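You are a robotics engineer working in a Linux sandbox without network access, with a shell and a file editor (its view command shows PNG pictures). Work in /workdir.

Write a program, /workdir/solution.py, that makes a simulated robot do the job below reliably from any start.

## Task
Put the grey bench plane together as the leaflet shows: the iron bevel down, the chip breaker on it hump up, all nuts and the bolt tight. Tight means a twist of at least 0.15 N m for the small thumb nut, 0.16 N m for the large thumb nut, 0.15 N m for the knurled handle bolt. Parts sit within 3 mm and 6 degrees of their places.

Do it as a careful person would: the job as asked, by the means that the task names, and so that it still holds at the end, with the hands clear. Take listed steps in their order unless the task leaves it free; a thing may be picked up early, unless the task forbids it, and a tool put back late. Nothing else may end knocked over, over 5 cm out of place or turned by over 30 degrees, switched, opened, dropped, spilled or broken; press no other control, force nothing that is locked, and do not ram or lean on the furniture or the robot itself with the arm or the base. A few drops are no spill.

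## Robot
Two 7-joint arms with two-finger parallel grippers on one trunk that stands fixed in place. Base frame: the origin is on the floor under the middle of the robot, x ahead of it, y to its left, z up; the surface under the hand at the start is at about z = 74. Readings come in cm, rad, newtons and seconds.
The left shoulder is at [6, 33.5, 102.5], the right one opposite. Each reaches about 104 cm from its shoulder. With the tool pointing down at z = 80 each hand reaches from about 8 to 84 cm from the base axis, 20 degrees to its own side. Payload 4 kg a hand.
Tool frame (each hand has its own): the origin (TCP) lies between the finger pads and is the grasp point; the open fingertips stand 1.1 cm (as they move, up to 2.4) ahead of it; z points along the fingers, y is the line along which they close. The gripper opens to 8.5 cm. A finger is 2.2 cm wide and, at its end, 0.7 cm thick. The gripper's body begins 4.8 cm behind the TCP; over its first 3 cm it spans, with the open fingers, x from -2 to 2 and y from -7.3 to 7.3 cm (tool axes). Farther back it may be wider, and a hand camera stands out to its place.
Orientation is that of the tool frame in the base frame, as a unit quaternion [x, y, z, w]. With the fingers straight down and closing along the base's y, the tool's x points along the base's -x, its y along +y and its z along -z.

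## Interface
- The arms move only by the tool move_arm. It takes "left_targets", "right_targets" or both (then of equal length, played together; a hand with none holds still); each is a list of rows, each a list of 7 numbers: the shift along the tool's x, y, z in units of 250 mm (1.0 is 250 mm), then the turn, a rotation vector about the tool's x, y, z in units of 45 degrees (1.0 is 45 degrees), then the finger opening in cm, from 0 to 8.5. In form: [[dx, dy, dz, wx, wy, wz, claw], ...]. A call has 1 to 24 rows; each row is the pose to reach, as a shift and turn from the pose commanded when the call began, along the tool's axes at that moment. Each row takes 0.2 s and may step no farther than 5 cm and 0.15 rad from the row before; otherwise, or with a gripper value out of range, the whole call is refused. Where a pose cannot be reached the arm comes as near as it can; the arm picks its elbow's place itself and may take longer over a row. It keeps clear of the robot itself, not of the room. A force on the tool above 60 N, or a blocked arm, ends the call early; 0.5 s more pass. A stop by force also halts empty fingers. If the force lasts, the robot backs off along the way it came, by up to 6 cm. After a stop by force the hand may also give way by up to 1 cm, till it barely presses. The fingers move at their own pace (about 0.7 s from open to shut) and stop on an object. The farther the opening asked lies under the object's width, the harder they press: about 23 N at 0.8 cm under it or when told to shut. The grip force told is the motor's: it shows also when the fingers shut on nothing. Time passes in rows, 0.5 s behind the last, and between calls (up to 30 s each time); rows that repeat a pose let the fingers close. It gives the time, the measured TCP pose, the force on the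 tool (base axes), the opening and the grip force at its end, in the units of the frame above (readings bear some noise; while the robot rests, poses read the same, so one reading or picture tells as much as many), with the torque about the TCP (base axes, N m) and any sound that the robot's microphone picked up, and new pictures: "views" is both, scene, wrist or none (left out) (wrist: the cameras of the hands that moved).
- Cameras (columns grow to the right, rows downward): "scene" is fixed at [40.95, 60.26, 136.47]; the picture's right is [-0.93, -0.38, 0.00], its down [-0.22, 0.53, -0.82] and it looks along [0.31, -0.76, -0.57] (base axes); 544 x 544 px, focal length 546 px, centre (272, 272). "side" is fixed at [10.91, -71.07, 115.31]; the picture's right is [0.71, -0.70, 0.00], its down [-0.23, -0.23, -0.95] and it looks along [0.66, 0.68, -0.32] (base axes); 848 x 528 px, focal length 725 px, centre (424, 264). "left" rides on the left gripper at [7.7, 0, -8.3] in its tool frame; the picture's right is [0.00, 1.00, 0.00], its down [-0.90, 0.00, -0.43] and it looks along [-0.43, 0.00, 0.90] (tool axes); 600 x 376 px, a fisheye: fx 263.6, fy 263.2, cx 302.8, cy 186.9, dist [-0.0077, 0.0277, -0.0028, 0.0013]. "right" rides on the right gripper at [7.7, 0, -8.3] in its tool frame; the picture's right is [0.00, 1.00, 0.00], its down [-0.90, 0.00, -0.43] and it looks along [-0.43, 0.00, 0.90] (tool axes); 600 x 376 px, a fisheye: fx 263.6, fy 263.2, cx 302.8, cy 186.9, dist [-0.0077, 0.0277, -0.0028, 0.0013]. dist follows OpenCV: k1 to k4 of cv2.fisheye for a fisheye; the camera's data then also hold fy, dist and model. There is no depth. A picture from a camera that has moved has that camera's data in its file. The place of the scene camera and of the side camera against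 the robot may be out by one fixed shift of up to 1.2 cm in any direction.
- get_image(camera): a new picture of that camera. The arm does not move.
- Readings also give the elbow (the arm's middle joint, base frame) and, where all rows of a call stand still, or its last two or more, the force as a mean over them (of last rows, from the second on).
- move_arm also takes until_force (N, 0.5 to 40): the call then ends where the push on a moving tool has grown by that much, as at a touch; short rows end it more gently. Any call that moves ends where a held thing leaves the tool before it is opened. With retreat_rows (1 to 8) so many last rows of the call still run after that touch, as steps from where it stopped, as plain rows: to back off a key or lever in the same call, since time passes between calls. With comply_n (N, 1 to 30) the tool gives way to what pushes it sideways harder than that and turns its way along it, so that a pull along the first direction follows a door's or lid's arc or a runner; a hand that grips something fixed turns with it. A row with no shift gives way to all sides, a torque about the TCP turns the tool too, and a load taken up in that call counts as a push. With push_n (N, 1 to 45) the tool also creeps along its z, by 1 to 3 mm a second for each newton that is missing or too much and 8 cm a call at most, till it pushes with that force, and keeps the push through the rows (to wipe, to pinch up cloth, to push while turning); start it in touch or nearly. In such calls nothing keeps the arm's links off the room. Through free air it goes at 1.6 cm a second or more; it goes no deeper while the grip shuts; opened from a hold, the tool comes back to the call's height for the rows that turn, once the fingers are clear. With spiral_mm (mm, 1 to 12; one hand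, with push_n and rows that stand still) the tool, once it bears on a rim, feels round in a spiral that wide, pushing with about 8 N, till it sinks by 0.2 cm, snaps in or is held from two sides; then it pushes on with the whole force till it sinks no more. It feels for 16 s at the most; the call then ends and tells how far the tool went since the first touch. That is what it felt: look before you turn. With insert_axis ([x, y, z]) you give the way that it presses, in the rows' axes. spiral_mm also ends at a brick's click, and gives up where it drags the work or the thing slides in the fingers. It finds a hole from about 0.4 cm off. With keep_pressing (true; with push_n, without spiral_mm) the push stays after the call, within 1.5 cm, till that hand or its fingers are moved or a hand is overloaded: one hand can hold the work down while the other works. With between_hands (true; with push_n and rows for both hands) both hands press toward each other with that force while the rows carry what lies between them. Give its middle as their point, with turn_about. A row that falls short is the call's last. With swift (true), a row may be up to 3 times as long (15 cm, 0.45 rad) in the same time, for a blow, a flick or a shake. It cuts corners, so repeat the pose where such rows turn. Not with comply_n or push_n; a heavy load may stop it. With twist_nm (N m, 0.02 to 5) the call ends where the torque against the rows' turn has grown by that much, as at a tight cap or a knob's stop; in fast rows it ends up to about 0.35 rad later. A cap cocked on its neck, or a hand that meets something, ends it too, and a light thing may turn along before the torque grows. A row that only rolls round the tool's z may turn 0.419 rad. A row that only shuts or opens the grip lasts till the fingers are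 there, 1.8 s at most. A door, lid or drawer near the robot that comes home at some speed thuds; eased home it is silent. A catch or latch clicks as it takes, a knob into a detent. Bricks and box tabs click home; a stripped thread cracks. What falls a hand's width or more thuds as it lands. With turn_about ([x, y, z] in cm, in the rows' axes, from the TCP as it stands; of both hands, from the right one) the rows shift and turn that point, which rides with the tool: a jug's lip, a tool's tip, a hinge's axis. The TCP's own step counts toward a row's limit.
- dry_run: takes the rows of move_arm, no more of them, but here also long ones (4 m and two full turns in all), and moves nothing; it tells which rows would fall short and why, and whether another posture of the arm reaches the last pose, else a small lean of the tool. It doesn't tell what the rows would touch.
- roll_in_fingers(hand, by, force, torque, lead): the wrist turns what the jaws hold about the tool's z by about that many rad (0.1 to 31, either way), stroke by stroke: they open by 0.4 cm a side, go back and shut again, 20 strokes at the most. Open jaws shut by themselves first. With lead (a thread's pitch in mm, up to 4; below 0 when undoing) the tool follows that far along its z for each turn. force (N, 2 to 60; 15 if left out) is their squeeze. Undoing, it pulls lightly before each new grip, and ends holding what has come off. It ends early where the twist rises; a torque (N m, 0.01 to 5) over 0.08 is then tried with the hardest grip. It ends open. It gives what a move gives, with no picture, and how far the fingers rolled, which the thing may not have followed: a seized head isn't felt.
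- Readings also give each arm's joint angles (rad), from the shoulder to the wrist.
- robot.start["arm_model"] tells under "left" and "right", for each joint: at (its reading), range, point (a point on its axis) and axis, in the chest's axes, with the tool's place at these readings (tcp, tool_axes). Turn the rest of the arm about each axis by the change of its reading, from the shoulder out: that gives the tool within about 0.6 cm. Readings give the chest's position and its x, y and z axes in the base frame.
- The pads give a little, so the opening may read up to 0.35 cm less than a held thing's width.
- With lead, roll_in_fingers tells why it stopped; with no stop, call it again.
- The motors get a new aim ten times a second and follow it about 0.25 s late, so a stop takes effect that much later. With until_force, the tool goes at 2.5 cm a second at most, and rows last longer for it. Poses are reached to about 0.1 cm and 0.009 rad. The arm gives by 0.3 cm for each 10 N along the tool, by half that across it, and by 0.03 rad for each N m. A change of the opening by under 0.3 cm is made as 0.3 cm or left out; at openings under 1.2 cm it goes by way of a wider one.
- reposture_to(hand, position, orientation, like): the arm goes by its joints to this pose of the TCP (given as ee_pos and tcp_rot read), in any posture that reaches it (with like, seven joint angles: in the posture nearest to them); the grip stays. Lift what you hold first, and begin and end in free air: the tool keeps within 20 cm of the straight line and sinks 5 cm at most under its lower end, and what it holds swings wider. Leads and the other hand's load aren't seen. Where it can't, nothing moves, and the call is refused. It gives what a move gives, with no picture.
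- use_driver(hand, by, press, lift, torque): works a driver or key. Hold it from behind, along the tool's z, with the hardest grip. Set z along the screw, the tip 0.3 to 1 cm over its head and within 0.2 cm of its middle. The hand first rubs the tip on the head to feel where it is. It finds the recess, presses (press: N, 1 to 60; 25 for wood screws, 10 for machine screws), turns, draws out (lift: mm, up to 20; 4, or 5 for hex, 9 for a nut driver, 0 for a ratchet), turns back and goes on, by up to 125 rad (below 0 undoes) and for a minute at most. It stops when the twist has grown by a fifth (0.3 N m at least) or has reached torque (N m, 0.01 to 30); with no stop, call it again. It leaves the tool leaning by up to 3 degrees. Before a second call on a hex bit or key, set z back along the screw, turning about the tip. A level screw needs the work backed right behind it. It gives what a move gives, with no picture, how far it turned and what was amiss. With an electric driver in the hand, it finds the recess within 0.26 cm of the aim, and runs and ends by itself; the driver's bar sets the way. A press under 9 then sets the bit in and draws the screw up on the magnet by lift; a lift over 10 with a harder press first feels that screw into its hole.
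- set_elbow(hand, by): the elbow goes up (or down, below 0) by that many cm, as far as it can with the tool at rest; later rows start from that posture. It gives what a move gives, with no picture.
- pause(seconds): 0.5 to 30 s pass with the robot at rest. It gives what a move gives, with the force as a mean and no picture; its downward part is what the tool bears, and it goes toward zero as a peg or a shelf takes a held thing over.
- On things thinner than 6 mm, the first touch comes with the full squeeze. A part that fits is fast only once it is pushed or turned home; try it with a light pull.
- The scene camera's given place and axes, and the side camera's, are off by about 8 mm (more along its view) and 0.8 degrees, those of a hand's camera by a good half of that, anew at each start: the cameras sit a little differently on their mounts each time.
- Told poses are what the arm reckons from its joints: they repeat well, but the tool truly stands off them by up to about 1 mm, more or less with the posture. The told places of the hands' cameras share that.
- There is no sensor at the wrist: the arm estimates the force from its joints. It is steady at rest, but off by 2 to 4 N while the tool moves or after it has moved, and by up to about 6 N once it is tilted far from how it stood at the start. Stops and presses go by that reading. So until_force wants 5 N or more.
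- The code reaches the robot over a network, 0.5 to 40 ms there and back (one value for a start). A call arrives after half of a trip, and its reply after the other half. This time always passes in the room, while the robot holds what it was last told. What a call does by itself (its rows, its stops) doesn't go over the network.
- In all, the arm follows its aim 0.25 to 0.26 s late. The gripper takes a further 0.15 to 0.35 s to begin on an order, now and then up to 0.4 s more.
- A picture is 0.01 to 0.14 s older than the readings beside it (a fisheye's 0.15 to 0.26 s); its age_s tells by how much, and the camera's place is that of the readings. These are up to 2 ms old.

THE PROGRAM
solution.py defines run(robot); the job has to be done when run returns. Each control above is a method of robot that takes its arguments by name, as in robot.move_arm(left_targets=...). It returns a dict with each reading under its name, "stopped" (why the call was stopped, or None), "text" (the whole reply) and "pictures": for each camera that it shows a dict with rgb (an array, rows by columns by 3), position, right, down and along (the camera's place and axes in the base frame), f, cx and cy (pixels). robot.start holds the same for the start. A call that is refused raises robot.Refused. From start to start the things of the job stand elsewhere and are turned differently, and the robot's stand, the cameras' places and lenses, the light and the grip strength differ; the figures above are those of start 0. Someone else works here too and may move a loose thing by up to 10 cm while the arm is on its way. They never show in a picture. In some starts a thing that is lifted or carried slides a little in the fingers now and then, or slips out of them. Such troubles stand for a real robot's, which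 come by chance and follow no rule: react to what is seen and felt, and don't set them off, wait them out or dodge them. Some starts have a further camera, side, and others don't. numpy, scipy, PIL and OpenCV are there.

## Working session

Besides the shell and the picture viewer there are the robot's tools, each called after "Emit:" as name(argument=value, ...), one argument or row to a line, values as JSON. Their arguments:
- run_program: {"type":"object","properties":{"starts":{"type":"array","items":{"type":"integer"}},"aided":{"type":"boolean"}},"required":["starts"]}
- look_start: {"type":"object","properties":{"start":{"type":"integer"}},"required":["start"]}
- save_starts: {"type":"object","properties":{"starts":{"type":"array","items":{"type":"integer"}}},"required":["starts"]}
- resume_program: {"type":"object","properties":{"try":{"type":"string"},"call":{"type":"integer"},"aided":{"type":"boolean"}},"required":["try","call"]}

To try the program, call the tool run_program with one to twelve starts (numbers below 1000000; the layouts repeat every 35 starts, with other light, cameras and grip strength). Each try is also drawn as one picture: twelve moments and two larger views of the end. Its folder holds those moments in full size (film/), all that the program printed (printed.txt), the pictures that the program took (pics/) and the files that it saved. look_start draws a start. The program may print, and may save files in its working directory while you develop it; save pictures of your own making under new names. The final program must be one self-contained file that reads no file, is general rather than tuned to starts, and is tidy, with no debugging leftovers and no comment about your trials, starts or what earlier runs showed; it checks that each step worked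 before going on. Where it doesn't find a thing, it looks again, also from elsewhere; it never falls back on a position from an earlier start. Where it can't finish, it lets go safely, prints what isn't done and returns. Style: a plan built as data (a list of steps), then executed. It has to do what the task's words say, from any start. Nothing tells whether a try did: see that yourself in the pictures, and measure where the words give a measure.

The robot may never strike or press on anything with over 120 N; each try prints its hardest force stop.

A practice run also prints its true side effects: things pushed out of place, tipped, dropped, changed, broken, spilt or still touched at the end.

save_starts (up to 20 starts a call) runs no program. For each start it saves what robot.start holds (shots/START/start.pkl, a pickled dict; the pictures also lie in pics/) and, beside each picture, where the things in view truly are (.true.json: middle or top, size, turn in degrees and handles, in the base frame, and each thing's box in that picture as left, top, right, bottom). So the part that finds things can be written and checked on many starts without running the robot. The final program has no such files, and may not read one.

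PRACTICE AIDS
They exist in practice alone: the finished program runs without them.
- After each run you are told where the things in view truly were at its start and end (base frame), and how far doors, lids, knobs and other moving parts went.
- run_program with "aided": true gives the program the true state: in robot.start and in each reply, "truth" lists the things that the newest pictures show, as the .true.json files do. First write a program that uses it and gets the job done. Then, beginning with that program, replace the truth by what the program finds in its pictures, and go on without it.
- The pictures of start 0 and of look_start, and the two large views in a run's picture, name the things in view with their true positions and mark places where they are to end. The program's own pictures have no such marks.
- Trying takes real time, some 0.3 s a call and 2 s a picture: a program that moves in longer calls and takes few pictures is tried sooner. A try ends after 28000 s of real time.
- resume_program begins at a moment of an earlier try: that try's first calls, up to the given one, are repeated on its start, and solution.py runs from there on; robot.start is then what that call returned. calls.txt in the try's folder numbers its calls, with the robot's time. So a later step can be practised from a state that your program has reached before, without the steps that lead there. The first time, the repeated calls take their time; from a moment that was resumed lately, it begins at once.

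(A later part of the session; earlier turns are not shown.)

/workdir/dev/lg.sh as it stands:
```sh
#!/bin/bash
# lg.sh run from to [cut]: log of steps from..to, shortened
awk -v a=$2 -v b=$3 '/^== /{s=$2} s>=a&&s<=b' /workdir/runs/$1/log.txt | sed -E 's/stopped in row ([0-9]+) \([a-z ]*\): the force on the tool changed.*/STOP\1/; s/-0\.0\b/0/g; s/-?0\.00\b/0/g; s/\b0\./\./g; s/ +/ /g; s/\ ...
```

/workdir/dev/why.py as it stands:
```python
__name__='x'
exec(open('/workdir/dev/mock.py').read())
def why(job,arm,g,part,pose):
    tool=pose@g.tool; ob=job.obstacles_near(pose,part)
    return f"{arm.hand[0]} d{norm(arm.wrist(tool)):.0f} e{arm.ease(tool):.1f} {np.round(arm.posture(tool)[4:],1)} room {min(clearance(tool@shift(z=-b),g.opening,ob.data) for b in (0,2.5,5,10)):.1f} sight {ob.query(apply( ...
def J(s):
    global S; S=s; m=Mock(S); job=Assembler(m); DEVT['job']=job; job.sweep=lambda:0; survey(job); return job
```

Emit:
run_program(
  starts=[46,40,48,42],
  aided=true,
)

```text
start 46: the program ran to its end; ended at 438 s after 298 calls; force stops 0; side effects: np breaker is still touched; picture: runs/028_start46/film.png
truly, at the start (base frame, cm): grey plane body middle [55.5, 11.9, 77.6], turned -91.0 degrees; plane frog middle [44.5, -11.8, 75.2], turned -90.0 degrees; plane handle middle [62.4, -6.6, 79.7], turned 3.0 degrees; new plane iron middle [64.0, 40.2, 75.7], turned -90.0 degrees; blued chip breaker middle [55.0, 40.1, 75.9], turned -90.0 degrees; brass lever cap middle [45.7, 38.2, 76.0], turned -96.0 degrees; steel knob ring middle [65.3, 3.5, 74.4], turned 109.0 degrees; plane knob middle [60.1, -29.1, 76.6], turned 110.0 degrees; small thumb nut middle [64.7, 13.7, 74.9], turned 32.0 degrees; knurled handle bolt middle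 [66.0, -18.5, 81.2], turned -90.0 degrees; large thumb nut middle [65.8, 23.8, 74.7], turned 136.0 degrees; small thumb nut middle [46.2, 22.7, 74.9], turned -104.0 degrees; wide chip breaker middle [47.0, -39.0, 75.6], turned -90.0 degrees; narrow chip breaker middle [56.0, -39.0, 75.6], turned -90.0 degrees
truly, at the end (base frame, cm): grey plane body middle [55.5, 11.9, 77.6], turned -91.0 degrees; plane frog middle [44.5, -11.8, 75.2], turned -90.0 degrees; plane handle middle [62.4, -6.6, 79.7], turned 3.0 degrees; new plane iron middle [42.0, 6.0, 74.1], turned -91.0 degrees; blued chip breaker middle [40.4, 22.6, 81.6], turned -91.0 degrees; brass lever cap middle [45.7, 38.2, 76.0], turned -96.0 degrees; steel knob ring middle [65.3, 3.5, 74.4], turned 109.0 degrees; plane knob middle [60.1, -29.1, 76.6], turned 110.0 degrees; small thumb nut middle [64.7, 13.7, 74.9], turned 32.0 degrees; knurled handle bolt middle [66.0, -18.5, 81.2], turned -90.0 degrees; large thumb nut middle [65.8, 23.8, 74.7], turned 136.0 degrees; small thumb nut middle [46.2, 22.7, 74.9], turned -104.0 degrees; wide chip breaker middle [47.0, -39.0, 75.6], turned -90.0 degrees; narrow chip breaker middle [56.0, -39.0, 75.6], turned -90.0 degrees
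Trying to plates brk: there is no room for the hand.
Trying CRASH                        ~~~~~~~~~~~~~~~~~~~~~~~^^^^^^^^^^^^^ ValueError: Grasp(tool=array([[ 1.   ,  0.   ,  0.   ,  1.1  ],        [ 0.   , -1.   , -0.   ,  0.   ],        [ 0.   ,  0.   , -1.   ,  2.132],        [ 0.   ,  0.   ,  0.   ,  1.   ]]), width=5.1, fitting=1, overhang=0.0) is not in list

start 40: the program ran to its end; ended at 553 s after 273 calls; force stops 0; side effects: none; picture: runs/028_start40/film.png
truly, at the start (base frame, cm): grey plane body middle [51.5, 4.8, 77.6], turned -101.0 degrees; plane frog middle [44.5, -21.8, 75.2], turned -90.0 degrees; plane handle middle [66.1, -20.5, 79.7], turned -157.0 degrees; new plane iron middle [64.0, 30.2, 75.7], turned -90.0 degrees; blued chip breaker middle [55.0, 30.1, 75.9], turned -90.0 degrees; brass lever cap middle [47.6, 30.2, 76.0], turned -92.0 degrees; steel knob ring middle [39.7, -3.6, 74.4], turned -31.0 degrees; plane knob middle [63.7, -36.1, 76.6], turned 167.0 degrees; small thumb nut middle [41.2, 7.0, 74.9], turned -70.0 degrees; knurled handle bolt middle [66.0, -28.5, 81.2], turned -90.0 degrees; large thumb nut middle [58.1, 38.8, 74.7], turned 14.0 degrees; small thumb nut middle [61.3, -2.3, 74.9], turned -78.0 degrees
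truly, at the end (base frame, cm): grey plane body middle [51.5, 4.8, 77.6], turned -101.0 degrees; plane frog middle [42.9, 17.5, 75.2], turned 120.0 degrees; plane handle middle [47.9, -10.2, 76.2], turned -60.0 degrees; new plane iron middle [64.0, 30.2, 75.7], turned -90.0 degrees; blued chip breaker middle [55.0, 30.1, 75.9], turned -90.0 degrees; brass lever cap middle [47.6, 30.2, 76.0], turned -92.0 degrees; steel knob ring middle [39.7, -3.6, 74.4], turned -31.0 degrees; plane knob middle [63.7, -36.1, 76.6], turned 167.0 degrees; small thumb nut middle [41.2, 7.0, 74.9], turned -70.0 degrees; knurled handle bolt middle [45.9, -18.5, 74.7], turned 177.0 degrees; large thumb nut middle [58.1, 38.8, 74.7], turned 14.0 degrees; small thumb nut middle [61.3, -2.3, 74.9], turned -78.0 degrees; wide chip breaker middle [47.0, -49.0, 75.6], turned -90.0 degrees; narrow chip breaker middle [56.0, -49.0, 75.6], turned -90.0 degrees; medium chip breaker middle [65.0, -49.0, 75.6], turned -90.0 degrees
Trying to drop handle: it slipped out of the fingers.
Trying RECOVERED handle 216
Trying to drop handle: it slipped out of the fingers.
Trying to drop handle: it is not where it was.
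Trying RECOVERED handle 427
Trying to drop bolt: it slipped out of the fingers.
Trying RECOVERED bolt 529
The plane is together.

start 48: the program ran to its end; ended at 559 s after 222 calls; force stops 0; side effects: none; picture: runs/028_start48/film.png
truly, at the start (base frame, cm): grey plane body middle [62.4, -5.4, 77.6], turned -87.0 degrees; plane frog middle [49.5, -31.8, 75.2], turned -90.0 degrees; plane handle middle [53.7, 4.7, 79.7], turned 76.0 degrees; new plane iron middle [69.0, 20.2, 75.7], turned -90.0 degrees; blued chip breaker middle [60.0, 20.1, 75.9], turned -90.0 degrees; brass lever cap middle [52.4, 20.0, 76.0], turned -89.0 degrees; steel knob ring middle [49.7, -5.0, 74.4], turned 34.0 degrees; plane knob middle [68.7, -28.2, 76.6], turned 56.0 degrees; small thumb nut middle [73.0, -19.4, 74.9], turned 24.0 degrees; knurled handle bolt middle [71.0, -38.5, 81.2], turned -90.0 degrees; large thumb nut middle [73.8, 8.3, 74.7], turned -149.0 degrees; small thumb nut middle [69.5, -3.6, 74.9], turned -91.0 degrees
truly, at the end (base frame, cm): grey plane body middle [62.4, -5.4, 77.6], turned -87.0 degrees; plane frog middle [49.5, -31.8, 75.2], turned -90.0 degrees; plane handle middle [53.7, 4.7, 79.7], turned 76.0 degrees; new plane iron middle [69.0, 20.2, 75.7], turned -90.0 degrees; blued chip breaker middle [60.0, 20.1, 75.9], turned -90.0 degrees; brass lever cap middle [52.4, 20.0, 76.0], turned -89.0 degrees; steel knob ring middle [49.7, -5.0, 74.4], turned 34.0 degrees; plane knob middle [45.6, 4.4, 75.6], turned 79.0 degrees; small thumb nut middle [73.0, -19.4, 74.9], turned 24.0 degrees; knurled handle bolt middle [71.0, -38.5, 81.2], turned -90.0 degrees; large thumb nut middle [73.8, 8.3, 74.7], turned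 -149.0 degrees; small thumb nut middle [69.5, -3.6, 74.9], turned -91.0 degrees; wide chip breaker middle [52.0, -59.0, 75.6], turned -90.0 degrees; narrow chip breaker middle [61.0, -59.0, 75.6], turned -90.0 degrees
Trying to drop knob: it slipped out of the fingers.
Trying RECOVERED knob 263
Trying to drop knob: it slipped out of the fingers.
Trying to drop knob: it is not where it was.
Trying to drop knob: it is not where it was.
Trying to drop knob: it is not where it was.
Trying to drop knob: it is not where it was.
Trying to drop knob: it is not where it was.

start 42: the program ran to its end; ended at 651 s after 331 calls; force stops 0; side effects: none; picture: runs/028_start42/film.png
truly, at the start (base frame, cm): grey plane body middle [50.7, 17.4, 77.6], turned -90.0 degrees; plane frog middle [49.5, -11.8, 75.2], turned -90.0 degrees; plane handle middle [76.7, 14.6, 79.7], turned -112.0 degrees; new plane iron middle [69.0, 40.2, 75.7], turned -90.0 degrees; blued chip breaker middle [60.0, 40.1, 75.9], turned -90.0 degrees; brass lever cap middle [50.9, 41.7, 76.0], turned -91.0 degrees; steel knob ring middle [69.1, 19.6, 74.4], turned 72.0 degrees; plane knob middle [57.5, -25.9, 76.6], turned 122.0 degrees; small thumb nut middle [59.3, -2.2, 74.9], turned -20.0 degrees; knurled handle bolt middle [71.0, -18.5, 81.2], turned -90.0 degrees; large thumb nut middle [68.2, 26.7, 74.7], turned 60.0 degrees; small thumb nut middle [66.2, 11.3, 74.9], turned 107.0 degrees; wide chip breaker middle [52.0, -39.0, 75.6], turned -90.0 degrees; narrow chip breaker middle [61.0, -39.0, 75.6], turned -90.0 degrees
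truly, at the end (base frame, cm): grey plane body middle [50.7, 17.4, 77.6], turned -90.0 degrees; plane frog middle [50.2, -6.9, 75.2], turned -60.0 degrees; plane handle middle [76.7, 14.6, 79.7], turned -112.0 degrees; new plane iron middle [69.0, 40.2, 75.7], turned -90.0 degrees; blued chip breaker middle [60.0, 40.1, 75.9], turned -90.0 degrees; brass lever cap middle [50.9, 41.7, 76.0], turned -91.0 degrees; steel knob ring middle [46.6, -16.5, 74.4], turned -31.0 degrees; plane knob middle [57.5, -25.9, 76.6], turned 122.0 degrees; small thumb nut middle [59.3, -2.2, 74.9], turned -20.0 degrees; knurled handle bolt middle [71.0, -18.5, 81.2], turned -90.0 degrees; large thumb nut middle [60.1, 4.5, 74.7], turned -69.0 degrees; small thumb nut middle [66.2, 11.3, 74.9], turned 107.0 degrees; wide chip breaker middle [52.0, -39.0, 75.6], turned -90.0 degrees; narrow chip breaker middle [61.0, -39.0, 75.6], turned -90.0 degrees
Trying to drop frog: it slipped out of the fingers.
Trying RECOVERED frog 214
Trying to drop ring: it slipped out of the fingers.
Trying RECOVERED ring 290
Trying to drop large nut: it slipped out of the fingers.
Trying RECOVERED large nut 359
Trying RECOVERED large nut 497
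Trying RECOVERED frog 621
```

```bash
cd /workdir; dev/lg.sh 028_start46 2 3 130 | grep -v locate | head -70
```

```text
== 2 plates iron t=119 call=58 real=392
 route left g0 .89*.73 of .65 False
 168s grab F [1.5 -1.1 1.] gap 5.07 23.6
 169s v21 iron load .04 [.15 -.02 .11|0 -.4 .0] s=.90 err [-. .09 .04] tilt 0 yaw -90.0
 176s v22 iron load .01 [.15 -.02 .12|0 -.5 0] s=.86 err [.04 .03 .02] tilt 0 yaw -90.0
 178s put down [-.09 -.03 .02|.2 -.1 .1] F [.1 -.9 -1.4] gap 5.07 24.2
 VARIANT iron .1 0
 193s touch [.04 -.01 .16|.0 .1 .0] tip 73.95 F [.9 -.3 2.8] gap 5.69 .1 STOP15
 194s backed [.03 .01 .15|.0 -.1 .0] F [.7 -.2 .8] gap 5.69 .0
 195s closed [.05 .01 .03|.0 .1 .0] tip 73.95 F [2.9 .1 2.9] gap 5.07 23.8
 198s v25 iron load .03 [-.06 -.03 -.03|0 -.2 .0] s=.82 err [.06 .01 -.] tilt 0 yaw -90.0
 198s lifted F [-.1 -.4 -.6] gap 5.07 23.9
 206s v26 iron load .06 [-.12 -.03 -.03|-.1 -.2 .1] s=.83 err [.06 .08 -.05] tilt 45 yaw -90.0
 209s v27 iron load .06 [-.06 -.03 -.03|-.1 -.1 0] s=.92 err [.04 .01 -.02] tilt 0 yaw -90.0
 209s HELD F [1. -.5 -1.6] gap 5.07 23.9
 212s v28 iron load .03 [-.03 -.02 -.03|-.1 -.3 0] s=.82 err [.07 -.03 .04] tilt 0 yaw -90.0
 214s put down [.01 .01 -.10|-.3 -.3 0] F [-.3 -1.6 1.2] gap 5.07 23.8 STOP7
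 VARIANT iron .0 0
 228s touch [.05 .01 .22|.1 .2 -.1] tip 73.96 F [-.6 -.6 1.1] gap 6.01 .4 STOP13
 228s backed [.05 0 .22|.1 .2 -.1] F [-.6 -.5 .8] gap 6.01 .0
 230s closed [.04 -.03 .03|.1 .3 .0] tip 73.94 F [-1.9 . 5.6] gap 5.07 24.3
 232s v31 iron load .04 [-.06 -.01 -.03|-.1 -.2 -.1] s=.85 err [.03 .02 -.02] tilt 0 yaw -90.0
 232s lifted F [.4 -2. -2.] gap 5.07 23.9
 241s v32 iron load .07 [-.13 -.03 -.03|-.1 -.2 .0] s=.83 err [.02 .04 -.09] tilt 45 yaw -90.0
 244s v33 iron load .06 [-.07 -.02 -.02|-.1 -.3 -.1] s=.91 err [.06 .09 .] tilt 0 yaw -90.0
 244s HELD F [1.2 -.3 -.9] gap 5.07 24.2
 247s v34 iron load .03 [-.04 -.03 -.02|-.1 -.3 -.1] s=.82 err [.06 .06 .] tilt 0 yaw -90.0
 249s put down [-.02 -.03 -.10|.0 -.1 .0] F [-.6 -.5 2.4] gap 5.07 23.6
 VARIANT iron .2 0
 262s touch [-.05 -.03 .15|.1 -.1 .1] tip 73.96 F [.2 -.3 1.9] gap 5.73 .6 STOP15
 262s backed [-.03 -.02 .07|.1 -.1 .1] F [.3 -.5 .6] gap 5.69 .0
 264s closed [-.03 -.03 .02|.0 0 .1] tip 73.95 F [.3 .1 .3] gap 5.07 23.7
 266s v37 iron load .05 [.04 -.01 -.02|.0 -.1 -.1] s=.83 err [.05 -.01 .01] tilt 0 yaw -90.0
 266s lifted F [2.4 -1.3 -1.9] gap 5.07 24.2
 275s v38 iron load .05 [-.01 -.02 -.02|.0 .0 .0] s=.82 err [.05 .04 -.1] tilt 45 yaw -90.0
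 278s v39 iron load .07 [.06 -.01 -.01|.0 .1 0] s=.90 err [-.02 . -.03] tilt 0 yaw -90.0
 278s HELD F [.4 -1.6 -1.3] gap 5.07 24.4
 281s v40 iron load .04 [.02 -.01 -.01|.0 .1 -.1] s=.80 err [-.02 .02 -.05] tilt 0 yaw -90.0
 283s put down [.03 .02 -.11|.1 -.3 .2] F [1.1 -1.1 1.9] gap 5.07 24.2 STOP8
 VARIANT iron .1 4.5
 296s touch [-.01 -.09 .13|.2 .1 -.1] tip 73.96 F [.3 -.2 2.8] gap 5.73 .5 STOP14
 296s backed [0 .05 .14|.0 .1 -.1] F [.3 -.5 .8] gap 5.73 .6
 298s closed [.03 -.04 0|.0 .1 -.3] tip 73.94 F [2.2 -1.3 4.6] gap 5.07 18.9
 300s v43 iron load .08 [-.02 -.04 0|.0 -.1 -.2] s=.84 err [.01 .06 .02] tilt 0 yaw -90.0
 300s lifted F [1.7 -1.6 -.5] gap 5.07 18.9
 308s v44 iron load .10 [-.12 -.01 -.01|.0 -.1 0] s=.83 err [.03 .05 -.1] tilt 45 yaw -90.0
 311s v45 iron load .07 [-.06 -.04 .01|.0 -.2 0] s=.92 err [.06 .08 -.03] tilt 1 yaw -90.0
 311s HELD F [1.2 .1 -1.] gap 5.07 18.9
 314s v46 iron load .06 [-.02 0 0|.0 0 -.1] s=.82 err [.05 -. -.07] tilt 1 yaw -90.0
 316s put down [.02 .11 -.13|-.3 .3 -.3] F [-.7 -.1 .9] gap 5.07 19.3 STOP8
 VARIANT iron .1 4.75
 331s touch [.01 -.07 .16|0 -.2 0] tip 73.94 F [1.5 .1 1.8] gap 5.73 .0 STOP14
 331s backed [-.04 -.03 .15|0 -.2 0] F [1.7 . .3] gap 5.69 .1
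 332s closed [0 -.05 .02|.2 -.2 .3] tip 73.96 F [2.8 -.6 2.9] gap 5.07 11.9
 335s v49 iron load .06 [.02 0 -.01|-.2 .2 -.2] s=.79 err [.04 . -.02] tilt 0 yaw -91.0
 335s lifted F [1.1 .4 -1.5] gap 5.07 11.3
 343s v50 iron load .08 [-.05 -.04 -.01|-.1 .2 0] s=.83 err [.04 .03 -.11] tilt 45 yaw -91.0
 346s v51 iron load .09 [.04 -.03 0|-.2 .2 0] s=.89 err [.04 .02 .] tilt 0 yaw -90.0
 346s HELD F [.9 -1.2 -.5] gap 5.07 11.8
 349s v52 iron load .04 [.02 0 -.01|-.2 .3 -.1] s=.80 err [.01 .08 -.04] tilt 0 yaw -91.0
 351s put down [0 .05 -.11|.1 .2 .4] F [.6 -.5 2.1] gap 5.07 12.1
== 3 plates brk t=354 call=226 real=615
 route left g0 .89*.50 of .45 False
 365s grab F [1.5 -.6 .1] gap 5.11 23.9
 366s v55 breaker load .04 [-.01 -.04 -.04|0 0 -.3] s=.83 err [.05 .04 .01] tilt 0 yaw -90.0
 372s v56 breaker load .02 [0 -.05 -.04|.0 -.3 -.4] s=.83 err [. -.01 .08] tilt 0 yaw -90.0
 374s put down [-.09 0 .04|.0 -.1 .2] F [. -1.1 -.3] gap 5.11 24.4
 VARIANT breaker .1 0
 388s touch [.02 -.07 .23|.1 -.1 .1] tip 73.97 F [1.5 -1.5 2.5] gap 5.77 .1 STOP13
 389s backed [-.12 -.05 .16|.1 -.1 .1] F [1.5 -.6 2.2] gap 5.77 .1
```

```bash
cd /workdir && cat /tmp/cover1.txt /tmp/cover2.txt | sed -E 's/\b0\./\./g' | cut -c1-520
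```

```text
5 frog r0 g0:.9*.21 g0:1.0*.29 g0:1.0*.29 | r1 g16:1.0*.07^ g17:.9*.07^ g17:.9*.07^ | r2 g10:1.0*.07^ g12:1.0*.07^ g12:.9*.07^ | r3 g16:.9*.07^ g7:1.0*.07^ g7:1.0*.07^ | r4 g12:1.0*.07^ g11:1.0*.07^ g10:1.0*.07^ | r5 g7:1.0*.07^ g14:1.0*.05^ g6:1.0*.07^ | r6 g9:1.0*.05^ g0:.0*.21(d0.5 x46 ideal .00) g9:.7*.07^
5 frog nut r0 g0:1.0*.89 g0:.9*.89 g0:.9*.89 | r1 g7:.7*.02> g7:.8*.02> g8:.8*.02> | r2 g6:1.0*.09> g3:.4*.42> g4:.9*.31>
5 handle r0 g0:1.0*.84 g0:1.0*.84 g0:1.0*.84 | r1 g14:.9*.20^ g12:.9*.43> g12:1.0*.44> | r2 g9:.9*.24^ g0:.0*.84(d1.4 x65 ideal .00) g0:.0*.84(d1.7 x61 ideal .00) | r3 g7:.9*.23^ g7:1.0*.23^ g7:1.0*.23^
5 bolt r1 g2:.9*.22^ g2:1.0*.22^ g3:.1*.21^ | r2 g0:.0*.90(d4.7 x62 ideal .00) g0:.0*.90(d2.8 x59 ideal .00) g0:.0*.90(d0.5 x49 ideal .00)
5 iron r0 g0:.0*.00(d0.0 x54 ideal .00) g0:.9*.64 g0:.0*.00(d0.0 x57 ideal .00) | r1 g0:.0*.00(d0.9 x67 ideal .62) g0:.0*.00(d3.0 x64 ideal .62) g0:.0*.00(d0.4 x63 ideal .56)
5 breaker r0 g0:.0*.00(d0.7 x46 ideal .00) g0:.0*.00(d1.7 x45 ideal .00) g0:.0*.00(d0.0 x50 ideal .00) | r1 g0:.0*.00(d0.4 x61 ideal .44) g4:.9*.12^ g0:.0*.00(d0.0 x53 ideal .00)
5 cap r0 g1:1.0*.18 g0:.4*.21 g0:.9*.21 | r1 g2:1.0*.05^ g0:.0*.00(d0.9 x49 ideal .00) g0:.0*.00(d0.3 x47 ideal .00) | r2 g0:.0*.00(d1.8 x47 ideal .00) g0:.0*.00(d1.7 x50 ideal .00) g0:.0*.00(d0.4 x49 ideal .00) | r3 g0:.0*.00(d0.6 x48 ideal .00) g0:.0*.00(d1.5 x47 ideal .00) g0:.0*.00(d1.4 x53 ideal .00)
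5 large nut r0 g0:.9*.50 g0:.9*.50 g0:.9*.50 | r1 g7:.9*.09^ g7:.9*.09^ g7:.9*.09^ | r2 g4:.7*.21> g6:.9*.03^ g4:.4*.21>
5 ring r0 g0:.9*.13 g1:.9*.08> g1:.9*.08> | r1 g1:.9*.08> g0:1.0*.18 g0:.9*.18 | r2 g0:.0*.13(d1.8 x46 ideal .00) g0:.0*.13(d1.1 x46 ideal .00) g1:.5*.08>
5 knob r0 g0:.6*.92 g3:.9*.42> g0:.9*.58 | r1 g3:.9*.41> g3:.1*.42> g0:.0*.58(d0.7 x57 ideal .00) | r2 g9:.9*.22^ g9:1.0*.22^ g9:.9*.22^
5 knob nut r0 g0:.7*.90 g0:.9*.90 g0:.9*.90 | r1 g7:1.0*.02> g7:.9*.02> g7:.9*.02> | r2 g5:.1*.09> g3:.8*.40> g5:1.0*.09>
13 frog r0 g1:1.0*.20 g0:1.0*.29 g0:.9*.29 | r1 g15:1.0*.07^ g17:1.0*.06^ g16:.9*.06^ | r2 g10:1.0*.06^ g10:.9*.06^ g11:1.0*.06^ | r3 g15:1.0*.07^ g8:1.0*.07^ g15:.9*.07^ | r4 g12:1.0*.06^ g11:1.0*.07^ g12:1.0*.06^ | r5 g6:1.0*.06^ g8:1.0*.06^ g6:1.0*.07^ | r6 g0:.0*.29(d0.8 x52 ideal .00) g9:1.0*.06^ g0:.0*.29(d3.4 x51 ideal .00)
13 frog nut r0 g0:1.0*.87 g0:.6*.87 g0:.9*.87 | r1 g7:.9*.07> g7:.9*.07> g9:.9*.02> | r2 g6:.9*.08> g6:.9*.08> g3:.9*.41>
13 handle r0 g0:1.0*.96 g0:.9*.96 g0:1.0*.96 | r1 g15:1.0*.25> g0:.0*.96(d0.0 x59 ideal .00) g15:.9*.25> | r2 g8:.9*.28> g0:.0*.96(d0.8 x53 ideal .00) g11:.8*.46> | r3 g7:1.0*.23^ g7:1.0*.23^ g7:1.0*.11^
13 bolt r1 g0:.0*.90(d1.9 x69 ideal .00) g0:.0*.90(d1.3 x72 ideal .00) g0:.0*.90(d0.7 x71 ideal .00) | r2 g0:.0*.90(d1.8 x71 ideal .00) g0:.0*.90(d1.6 x63 ideal .00) g0:.0*.90(d2.1 x64 ideal .00)
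13 iron r0 g0:.0*.00(d0.0 x64 ideal .00) g0:.0*.00(d0.0 x59 ideal .00) g0:.0*.00(d0.7 x69 ideal .00) | r1 g0:.0*.00(d0.8 x69 ideal .00) g0:.0*.00(d0.0 x69 ideal .00) g0:.0*.00(d0.0 x65 ideal .00)
13 breaker r0 g0:.0*.00(d0.8 x62 ideal .00) g0:.1*.63 g0:.9*.63 | r1 g0:.0*.00(d0.0 x62 ideal .00) g0:.0*.00(d0.8 x59 ideal .00) g0:.0*.00(d0.7 x59 ideal .00)
13 cap r0 g0:.9*.25 g0:.0*.00(d0.5 x53 ideal .00) g1:.9*.18 | r1 g3:.9*.06^ g0:.0*.00(d0.4 x57 ideal .00) g3:.9*.06^ | r2 g0:.0*.00(d2.5 x57 ideal .00) g0:.0*.00(d3.4 x53 ideal .00) g0:.0*.00(d1.6 x53 ideal .00) | r3 g0:.0*.00(d2.6 x53 ideal .00) g0:.0*.00(d2.3 x53 ideal .00) g0:.0*.00(d1.4 x55 ideal .00)
11 frog r0 g0:1.0*.29 g0:1.0*.29 g0:.9*.29 | r1 g16:1.0*.07^ g16:1.0*.07^ g17:.9*.07^ | r2 g10:.9*.07^ g11:1.0*.07^ g12:1.0*.07^ | r3 g7:1.0*.07^ g7:1.0*.07^ g7:1.0*.07^ | r4 g10:1.0*.07^ g12:1.0*.07^ g11:1.0*.07^ | r5 g7:1.0*.07^ g6:1.0*.07^ g6:1.0*.07^ | r6 g9:1.0*.06^ g0:.0*.25(d7.0 x42 ideal .00) g9:1.0*.07^
11 frog nut r0 g0:1.0*.89 g0:.9*.89 g0:.9*.89 | r1 g9:.5*.02> g9:.9*.02> g7:.8*.07> | r2 g6:1.0*.09> g5:.1*.09> g6:.9*.09>
11 handle r0 g0:1.0*.95 g1:1.0*.69 g0:1.0*.95 | r1 g0:.0*.95(d0.4 x68 ideal .00) g15:.9*.19^ g15:1.0*.19^ | r2 g8:.9*.31> g11:.9*.49> g0:.0*.95(d0.0 x58 ideal .00) | r3 g7:.9*.23^ g7:1.0*.23^ g6:.8*.23^
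11 bolt r1 g2:.9*.22^ g0:.0*.90(d0.8 x64 ideal .00) g3:.8*.21^ | r2 g0:.0*.90(d5.0 x67 ideal .00) g0:.0*.90(d3.1 x60 ideal .00) g0:.0*.90(d0.6 x59 ideal .00)
11 iron r0 g0:.6*.64 g0:.6*.64 g0:.9*.64 | r1 g0:.0*.00(d1.0 x61 ideal .58) g0:.0*.00(d1.2 x64 ideal .57) g0:.0*.00(d1.2 x62 ideal .58)
11 breaker r0 g1:.9*.13 g0:.0*.00(d1.2 x55 ideal .00) g0:.0*.00(d1.2 x53 ideal .00) | r1 g0:.0*.00(d1.7 x52 ideal .45) g0:.0*.00(d1.3 x62 ideal .45) g0:.0*.00(d0.3 x55 ideal .45)
11 cap r0 g0:.9*.21 g0:.9*.21 g0:.9*.21 | r1 g0:.0*.00(d1.3 x50 ideal .04) g0:.0*.00(d2.1 x43 ideal .20) g0:.0*.00(d1.4 x46 ideal .20) | r2 g0:.0*.00(d0.6 x52 ideal .00) g0:.0*.00(d1.1 x45 ideal .00) g0:.0*.00(d1.5 x46 ideal .00) | r3 g0:.0*.00(d1.7 x47 ideal .00) g0:.0*.00(d3.2 x44 ideal .00) g0:.0*.00(d1.3 x47 ideal .00)
11 large nut r0 g0:1.0*.50 g0:1.0*.50 g0:1.0*.50 | r1 g9:.9*.04^ g9:.9*.04^ g9:.9*.04^ | r2 g0:.0*.00(d0.7 x61 ideal .00) g5:.5*.05> g3:1.0*.24>
11 ring r0 g0:.9*.18 g0:.9*.18 g0:.9*.18 | r1 g0:1.0*.18 g0:1.0*.18 g0:.0*.00(d0.9 x61 ideal .00) | r2 g0:.0*.00(d3.7 x63 ideal .00) g0:.0*.00(d1.4 x61 ideal .00) g0:.0*.00(d1.3 x61 ideal .00)
11 knob r0 g2:.9*.43> g3:.9*.44> g3:1.0*.44> | r1 g7:.6*.22^ g6:.8*.23> g6:.6*.23> | r2 g9:1.0*.22^ g9:1.0*.11^ g9:.9*.22^
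11 knob nut r0 g0:.9*.90 g0:1.0*.90 g0:1.0*.90 | r1 g7:.9*.08> g7:.9*.08> g7:.9*.08> | r2 g5:.9*.09> g3:1.0*.45> g4:1.0*.30>
30 frog r0 g0:.9*.00(d0.7 x60 ideal .00) g0:.6*.00(d0.9 x61 ideal .00) g0:.8*.00(d0.7 x64 ideal .00) | r1 g0:.0*.00(d1.9 x59 ideal .00) g0:.0*.00(d0.7 x52 ideal .00) g0:.0*.00(d0.5 x52 ideal .00) | r2 g0:.0*.00(d1.8 x50 ideal .00) g0:.0*.00(d1.7 x59 ideal .00) g0:.0*.00(d0.7 x56 ideal .00) | r3 g0:.0*.00(d1.5 x61 ideal .00) g0:.0*.00(d3.2 x59 ideal .00) g0:.0*.00(d2.1 x69 ideal .00) | r4 g0:.0*.00(d1.0 x51 ideal .00) g0:.0*.00(d1.8 x59 ideal .00) g0:.0*.00(d1.1 x62 ideal .00) | r5 g0:.0*.00(d1.1 x51 ideal .00) g0:.
30 frog nut r0 g0:1.0*.00(d5.5 x53 ideal .00) g0:.0*.00(d1.9 x66 ideal .00) g0:.9*.00(d3.9 x57 ideal .00) | r1 g0:.0*.00(d2.5 x59 ideal .00) g0:.0*.00(d0.4 x58 ideal .00) g0:.0*.00(d2.8 x53 ideal .00) | r2 g0:.0*.00(d0.4 x61 ideal .00) g0:.0*.00(d0.3 x58 ideal .00) g0:.0*.00(d2.6 x63 ideal .00)
30 handle r0 g0:1.0*.00(d3.9 x63 ideal .00) g0:.6*.00(d2.4 x71 ideal .00) g0:1.0*.00(d2.1 x66 ideal .00) | r1 g0:.0*.00(d0.7 x69 ideal .00) g0:.0*.00(d0.5 x60 ideal .00) g0:.0*.00(d0.7 x67 ideal .00) | r2 g0:.0*.00(d0.5 x66 ideal .00) g0:.0*.00(d0.3 x62 ideal .00) g0:.0*.00(d1.2 x72 ideal .00) | r3 g0:.0*.00(d1.8 x66 ideal .00) g0:.0*.00(d2.3 x66 ideal .00) g0:.0*.00(d1.7 x67 ideal .00)
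30 bolt r1 g2:.9*.09^ g0:.0*.00(d0.8 x74 ideal .00) g2:.8*.09^ | r2 g0:.0*.00(d6.5 x72 ideal .00) g0:.0*.00(d3.5 x74 ideal .00) g0:.0*.00(d0.6 x74 ideal .00)
30 iron r0 g0:.9*.79 g0:.9*.79 g0:.0*.00(d0.6 x68 ideal .00) | r1 g0:.0*.00(d2.5 x74 ideal .75) g0:.0*.00(d0.3 x71 ideal .75) g0:.0*.00(d0.8 x67 ideal .00)
30 breaker r0 g0:.9*.63 g0:.9*.63 g0:.3*.63 | r1 g0:.0*.00(d1.5 x62 ideal .62) g0:.0*.00(d0.4 x63 ideal .62) g0:.0*.00(d0.7 x59 ideal .00)
30 cap r0 g0:1.0*.25 g1:1.0*.18 g0:1.0*.25 | r1 g0:.0*.00(d3.6 x63 ideal .23) g0:.0*.00(d4.4 x60 ideal .24) g0:.0*.00(d0.5 x56 ideal .23) | r2 g0:.0*.00(d4.0 x60 ideal .00) g0:.0*.00(d3.5 x69 ideal .00) g0:.0*.00(d3.7 x65 ideal .00) | r3 g0:.0*.00(d1.6 x57 ideal .00) g0:.0*.00(d1.2 x57 ideal .00) g0:.0*.00(d5.3 x57 ideal .00)
30 large nut r0 g0:1.0*.64 g0:1.0*.64 g0:1.0*.64 | r1 g7:.9*.11^ g7:1.0*.11^ g7:.9*.11^ | r2 g5:.9*.11^ g5:.9*.11^ g3:.7*.30>
30 ring r0 g0:1.0*.15 g0:.9*.15 g0:1.0*.15 | r1 g0:.6*.15 g0:.9*.15 g1:.8*.08> | r2 g0:.0*.00(d3.0 x64 ideal .00) g0:.0*.00(d0.5 x75 ideal .00) g1:.2*.08>
30 knob r0 g0:1.0*.72 g0:.9*.72 g0:1.0*.72 | r1 g6:.9*.22> g3:.9*.36> g6:.9*.22> | r2 g9:.9*.17^ g9:.9*.09^ g9:.5*.17^
30 knob nut r0 g3:.9*.29> g0:.0*.00(d0.6 x77 ideal .00) g1:.1*.29> | r1 g0:.0*.00(d0.4 x75 ideal .00) g0:.0*.00(d2.0 x78 ideal .00) g7:.1*.07> | r2 g0:.0*.00(d2.0 x77 ideal .00) g0:.0*.00(d4.5 x80 ideal .00) g0:.0*.00(d4.3 x80 ideal .00)
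```

```bash
cd /workdir; dev/lg.sh 028_start46 3 3 130 | grep -v locate | tail -12; dev/lg.sh 028_start48 2 4 150 | cut -c1-150 | head -60
```

```text
 ~~~~~~~~~^^^^^^^^^^^^^^^^^^^^^^^^^^^
 File "solution.py", line 1897, in carry_out
 step.action(assembler, *step.arguments)
 ~~~~~~~~~~~^^^^^^^^^^^^^^^^^^^^^^^^^^^^
 File "solution.py", line 2015, in plate_test
 arm = job.fetch(part, goal); DROP['hold'] = arm, part.shape.grasps.index(arm.nominal)
 ~~~~~~~~~~~~~~~~~~~~~~~^^^^^^^^^^^^^
ValueError: Grasp(tool=array([[1. , . , . , 1.1],
 [. , -1. , -. , .],
 [. , . , -1. , 2.132],
 [. , . , . , 1.]]), width=5.1, fitting=1, overhang=.0) is not in list
Trying CRASH ~~~~~~~~~~~~~~~~~~~~~~~^^^^^^^^^^^^^ ValueError: Grasp(tool=array([[1. , . , . , 1.1], [. , -1. , -. , .], [. , . , -
== 2 drop knob t=121 call=58 real=391
 route right g0 .96*.64 of .89 False
 157s v19 knob locate s=.88 [68.67 -28.20 73.99|.0 .0 -28.8] err [-.03 -. -.01] tilt 0 yaw 56.0
 160s v20 knob locate s=.92 [68.67 -28.22 73.99|.0 .0 -28.3] err [-.02 -.02 -.01] tilt 0 yaw 56.0
 165s grab F [.2 -1.1 1.1] gap 3.48 33.0
 166s v21 knob load .02 [.03 .01 -.02|.0 -.1 .0] s=.78 err [-. -.04 -.01] tilt 0 yaw 56.0
 FORCED DROP at [69.26 -9.13 77.76|.1 .2 10.6]
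Trying to drop knob: it slipped out of the fingers.
== 2 drop knob t=171 call=72 real=428
 find 1.57 .78 [70.52 -13.18 75.32|67.0 62.3 -75.6]
 route right g6 .83*.28 of .76 ('[46.50 4.50 74.00|.0 0 .0]', False)
 207s v25 knob locate s=.88 [70.60 -13.15 75.56|58.5 -81.3 77.1] err [.12 .05 -.04] tilt 90 yaw -4.0
 210s v26 knob locate s=.89 [70.55 -13.19 75.62|66.5 -70.9 66.0] err [.07 .02 .02] tilt 90 yaw -4.0
 215s grab F [1.4 -1.2 3.3] gap 3.24 33.1
 216s v27 knob load .01 [.07 0 -.03|0 .4 -.1] s=.75 err [.04 .03 .02] tilt 90 yaw -4.0
 SLID? .87 .20
 225s v28 knob load .20 [.37 -.03 -.18|-.4 1.2 -.2] s=.89 err [.07 -.14 .05] tilt 0 yaw 112.0
 228s put down [.16 .05 -.09|0 0 -.2] F [-1.6 1.5 3.2] gap 3.24 32.3
 route left g0 .92*.92 of .91 False
 246s v29 knob locate s=.93 [46.37 4.64 74.01|.0 0 -30.0] err [-.03 .04 .01] tilt 0 yaw 113.0
 249s v30 knob locate s=.96 [46.38 4.63 74.02|.0 0 -29.6] err [-.02 .03 .02] tilt 0 yaw 113.0
 255s grab F [. .6 -.8] gap 3.48 32.6
 256s v31 knob load .04 [0 0 .14|.0 0 .0] s=.90 err [-.06 .04 .02] tilt 0 yaw 113.0
 263s v33 knob load .05 [.05 .03 .14|.2 -.3 .0] s=.88 err [.02 -.01 -.02] tilt 0 yaw 116.0
Trying RECOVERED knob 263
 271s v34 knob load .04 [.04 0 .14|.1 -.6 .0] s=.90 err [-.04 -.02 .08] tilt 0 yaw 112.0
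 273s put down [-.05 -.07 -.12|.1 -.1 .2] F [.4 1.3 2.] gap 3.43 32.5
== 3 drop knob t=275 call=126 real=539
 route left g0 .92*.92 of .91 False
 284s v35 knob locate s=.93 [46.49 4.58 74.01|.0 .0 -30.0] err [-.01 -.02 .01] tilt 0 yaw 113.0
 287s v36 knob locate s=.96 [46.49 4.57 74.03|.0 .0 -30.2] err [-.01 -.03 .03] tilt 0 yaw 113.0
 292s grab F [.7 1.4 .4] gap 3.43 32.2
 293s v37 knob load .04 [-.01 .01 -.08|0 .4 .0] s=.93 err [-. .05 .03] tilt 0 yaw 113.0
Trying to drop knob: it slipped out of the fingers.
== 3 drop knob t=302 call=141 real=570
 find 1.72 .89 [48.10 3.90 75.32|-114.0 10.4 128.7]
 route right g4 .99*.35 of .91 ('[46.50 4.50 74.00|.0 0 .0]', False)
 344s v41 knob locate s=0 [48.10 3.90 75.32|-7.6 -82.8 -8.5] err [-.03 -.03 .03] tilt 90 yaw 79.0
Trying to drop knob: it is not where it was.
== 3 drop knob t=344 call=155 real=611
 find 1.72 .90 [48.12 3.89 75.32|-114.0 10.3 128.7]
 route right g4 .99*.35 of .91 ('[46.50 4.50 74.00|.0 0 .0]', False)
 396s v45 knob locate s=0 [48.12 3.89 75.32|-7.5 -82.8 -8.5] err [-.02 -.04 .03] tilt 90 yaw 79.0
Trying to drop knob: it is not where it was.
== 3 drop knob t=396 call=171 real=659
 find 1.79 .94 [48.12 3.85 75.32|-113.6 11.1 128.2]
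 route right g4 .99*.35 of .91 ('[46.50 4.50 74.00|.0 0 .0]', False)
 446s v49 knob locate s=0 [48.12 3.85 75.32|-8.1 -82.8 -9.2] err [-.01 -.05 .03] tilt 90 yaw 79.0
Trying to drop knob: it is not where it was.
== 3 drop knob t=446 call=187 real=699
 find 1.75 .91 [48.10 3.85 75.32|-113.8 10.6 128.5]
 route right g4 .99*.35 of .91 ('[46.50 4.50 74.00|.0 0 .0]', False)
 498s v53 knob locate s=0 [48.10 3.85 75.32|-7.7 -82.8 -8.7] err [-.04 -.07 .03] tilt 90 yaw 79.0
Trying to drop knob: it is not where it was.
== 3 drop knob t=498 call=203 real=746
 find 1.77 .93 [48.12 3.87 75.32|-114.0 10.4 128.6]
 route right g4 .99*.35 of .91 ('[46.50 4.50 74.00|.0 0 .0]', False)
 549s v57 knob locate s=0 [48.12 3.87 75.32|-7.6 -82.8 -8.6] err [-.02 -.07 .03] tilt 90 yaw 79.0
Trying to drop knob: it is not where it was.
```

```bash
cd /workdir && dev/lg.sh 028_start40 2 4 150 | head -75
```

```text
== 2 drop handle t=123 call=58 real=391
 route right g1 .93*.69 of .95 False
 159s v19 handle locate s=.75 [66.15 -20.52 73.98|.4 .2 -157.0] err [-.02 -.06 -.03] tilt 0 yaw -157.0
 162s v20 handle locate s=.81 [66.19 -20.54 74.02|.5 .2 -156.6] err [.01 -.08 .01] tilt 0 yaw -157.0
 166s grab F [.1 -.5 -.6] gap 2.41 34.5
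 168s v21 handle load .09 [-.13 -.01 .02|-.3 .5 .1] s=.80 err [-.08 -.07 .01] tilt 1 yaw -157.0
 FORCED DROP at [63.83 -11.67 77.78|.5 -.1 -128.9]
Trying to drop handle: it slipped out of the fingers.
== 2 drop handle t=172 call=72 real=425
 find 1.47 .85 [62.39 -13.55 74.00|0 .1 -94.1]
 route right g0 .96*.84 of .96 False
 201s v25 handle locate s=.84 [62.34 -13.53 74.01|-.1 .1 -94.3] err [-.15 .01 .] tilt 0 yaw -94.0
 204s v26 handle locate s=.85 [62.36 -13.52 73.97|-.2 .2 -94.0] err [-.12 .03 -.04] tilt 0 yaw -94.0
 209s grab F [.8 -.3 .2] gap 2.41 34.8
 210s v27 handle load .09 [-.08 .08 -.07|.1 .1 .1] s=.70 err [-.15 .08 -.04] tilt 0 yaw -94.0
 216s v29 handle load .06 [-.07 .09 -.07|.3 .6 .1] s=.72 err [-.12 -.03 .01] tilt 0 yaw -101.0
Trying RECOVERED handle 216
 230s v30 handle load .11 [-.03 -.01 -.07|.4 .4 .0] s=.76 err [-.04 -.16 .03] tilt 0 yaw 60.0
 232s put down [-.05 -.09 -.09|0 -.2 -.1] F [-.2 -1. 2.3] gap 2.41 34.5
== 3 drop handle t=234 call=105 real=506
 route left g0 .97*.98 of .98 False
 246s v31 handle locate s=.82 [41.71 16.17 74.00|0 .0 59.7] err [.04 .01 -.01] tilt 0 yaw 60.0
 252s v32 handle locate s=.82 [41.69 16.10 74.00|0 0 59.8] err [.01 -.05 -.01] tilt 0 yaw 60.0
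 257s grab F [2.8 . 1.5] gap 2.41 34.8
 258s v33 handle load .05 [.07 -.01 .03|0 -.1 .0] s=.71 err [-.07 -.06 -.02] tilt 0 yaw 60.0
Trying to drop handle: it slipped out of the fingers.
== 3 drop handle t=266 call=122 real=531
 find 1.59 .84 [44.42 -10.64 74.91|54.8 3.5 7.4]
 310s v37 frog locate s=.81 [44.38 -26.48 73.95|.0 0 -90.0] err [-.11 -.08 -.05] tilt 45 yaw -90.0
 312s v38 frog locate s=.81 [44.36 -26.47 73.95|0 0 -90.2] err [-.12 -.07 -.06] tilt 45 yaw -90.0
 317s grab F [-1.8 .4 .4] gap 5.2 34.9
 318s v39 frog load .05 [-.06 .04 -.05|-.1 .3 .1] s=.73 err [-.14 .05 -.06] tilt 45 yaw -90.0
 329s v40 frog load .09 [-.01 .03 -.05|0 .9 .1] s=.79 err [.04 -.1 -.06] tilt 45 yaw 120.0
 332s put down [.11 -.06 -.04|.0 .4 .0] F [-.3 .4 -1.2] gap 5.2 34.6
 route right g0 .98*.84 of .97 False
 339s v41 handle locate s=.40 [44.43 -10.82 74.73|50.3 7.3 8.3] err [-.05 1.69 3.13] tilt 90 yaw 8.0
Trying to drop handle: it is not where it was.
== 3 drop handle t=339 call=155 real=605
 find 1.60 .92 [44.53 -11.28 75.15|89.6 6.2 6.2]
 route right g13 .97*.30 of .96 ('[43.99 -15.00 74.00|.0 0 180.0]', False)
 372s v45 handle locate s=.89 [44.51 -11.14 75.18|89.7 6.7 6.7] err [-.09 .04 -.01] tilt 90 yaw 8.0
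 375s v46 handle locate s=.86 [44.47 -11.19 75.24|89.8 6.8 6.5] err [-.14 -.01 .04] tilt 90 yaw 8.0
 380s grab F [-1.6 -.1 1.3] gap 3.68 34.7
 381s v47 handle load .02 [.01 -.01 -.03|-.4 0 .1] s=.68 err [-.17 -.01 .04] tilt 90 yaw 8.0
 SLID? .72 .17
 390s v48 handle load .17 [.18 -.06 -.07|-1.1 .2 .8] s=.71 err [-.01 -.08 .08] tilt 1 yaw 180.0
 396s put down [.17 -.07 -.11|.2 -.1 -.1] F [-2. -1.2 2.3] gap 3.68 35.2 STOP8
 route left g0 .92*.98 of .97 False
 411s v49 handle locate s=.90 [44.04 -14.91 74.01|.0 .2 -179.3] err [.09 .08 -.] tilt 0 yaw -179.0
 414s v50 handle locate s=.88 [44.06 -14.94 73.94|.1 .3 -179.3] err [.11 .05 -.07] tilt 0 yaw -179.0
 419s grab F [1.3 -.8 1.8] gap 2.41 34.8
 420s v51 handle load .12 [-.14 -.02 -.04|.1 -.4 .0] s=.75 err [.22 .03 -.07] tilt 0 yaw -179.0
 427s v53 handle load .12 [-.08 -.01 -.04|.2 .2 .1] s=.75 err [.09 .02 -.11] tilt 1 yaw -102.0
Trying RECOVERED handle 427
 436s v54 handle load .02 [-.06 -.02 -.04|.0 -.1 .0] s=.81 err [.03 .1 -.11] tilt 0 yaw -60.0
 438s put down [-.05 .02 -.06|-.3 -.1 .1] F [1.2 -.7 -.8] gap 2.41 34.8
== 4 drop bolt t=440 call=209 real=707
 route right g0 1.00*1.00 of 1.00 False
 451s v55 bolt locate s=.78 [65.90 -28.55 74.60|.0 0 -.2] err [-.1 -.05 -.] tilt 0 yaw -90.0
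 454s v56 bolt locate s=.79 [65.89 -28.52 74.58|.1 0 -.1] err [-.11 -.03 -.02] tilt 0 yaw -90.0
 460s grab F [. -.2 1.] gap 2.2 34.9
 460s v57 bolt load .06 [.09 .02 -.05|-.4 .1 .0] s=.65 err [-.1 -.09 -.02] tilt 1 yaw -90.0
 FORCED DROP at [57.46 -16.87 77.75|-.1 .1 22.6]
 465s !! heard: thud
Trying to drop bolt: it slipped out of the fingers.
== 4 drop bolt t=466 call=224 real=728
 find 1.19 .76 [63.06 -17.09 74.27|-54.9 73.0 58.6]
 route right g3 .96*.24 of .96 ('[55.21 -4.67 94.49|-24.2 -46.7 -90.3]', True)
 487s v61 bolt locate s=.70 [63.23 -17.10 74.28|-77.4 -58.8 -82.7] err [-. -.06 .01] tilt 86 yaw -37.0
 491s v62 bolt locate s=.63 [63.22 -17.14 74.26|-77.6 -58.6 -82.9] err [.02 -.1 -.] tilt 86 yaw -37.0
 496s grab F [1.6 1. -.1] gap .56 32.9
 497s v63 bolt load .04 [-.10 .01 .04|0 -.1 -.1] s=.52 err [-.09 -.17 -.] tilt 86 yaw -28.0
 504s v64 bolt load .11 [.02 .03 .04|0 -.4 .1] s=.82 err [-.01 -.11 .06] tilt 47 yaw -82.0
 512s grab F [-.9 .5 .4] gap 2.2 35.2
 516s v65 bolt load .08 [-.02 -.05 -.03|.3 .2 .0] s=.81 err [-.03 -.03 -.06] tilt 47 yaw -82.0
```

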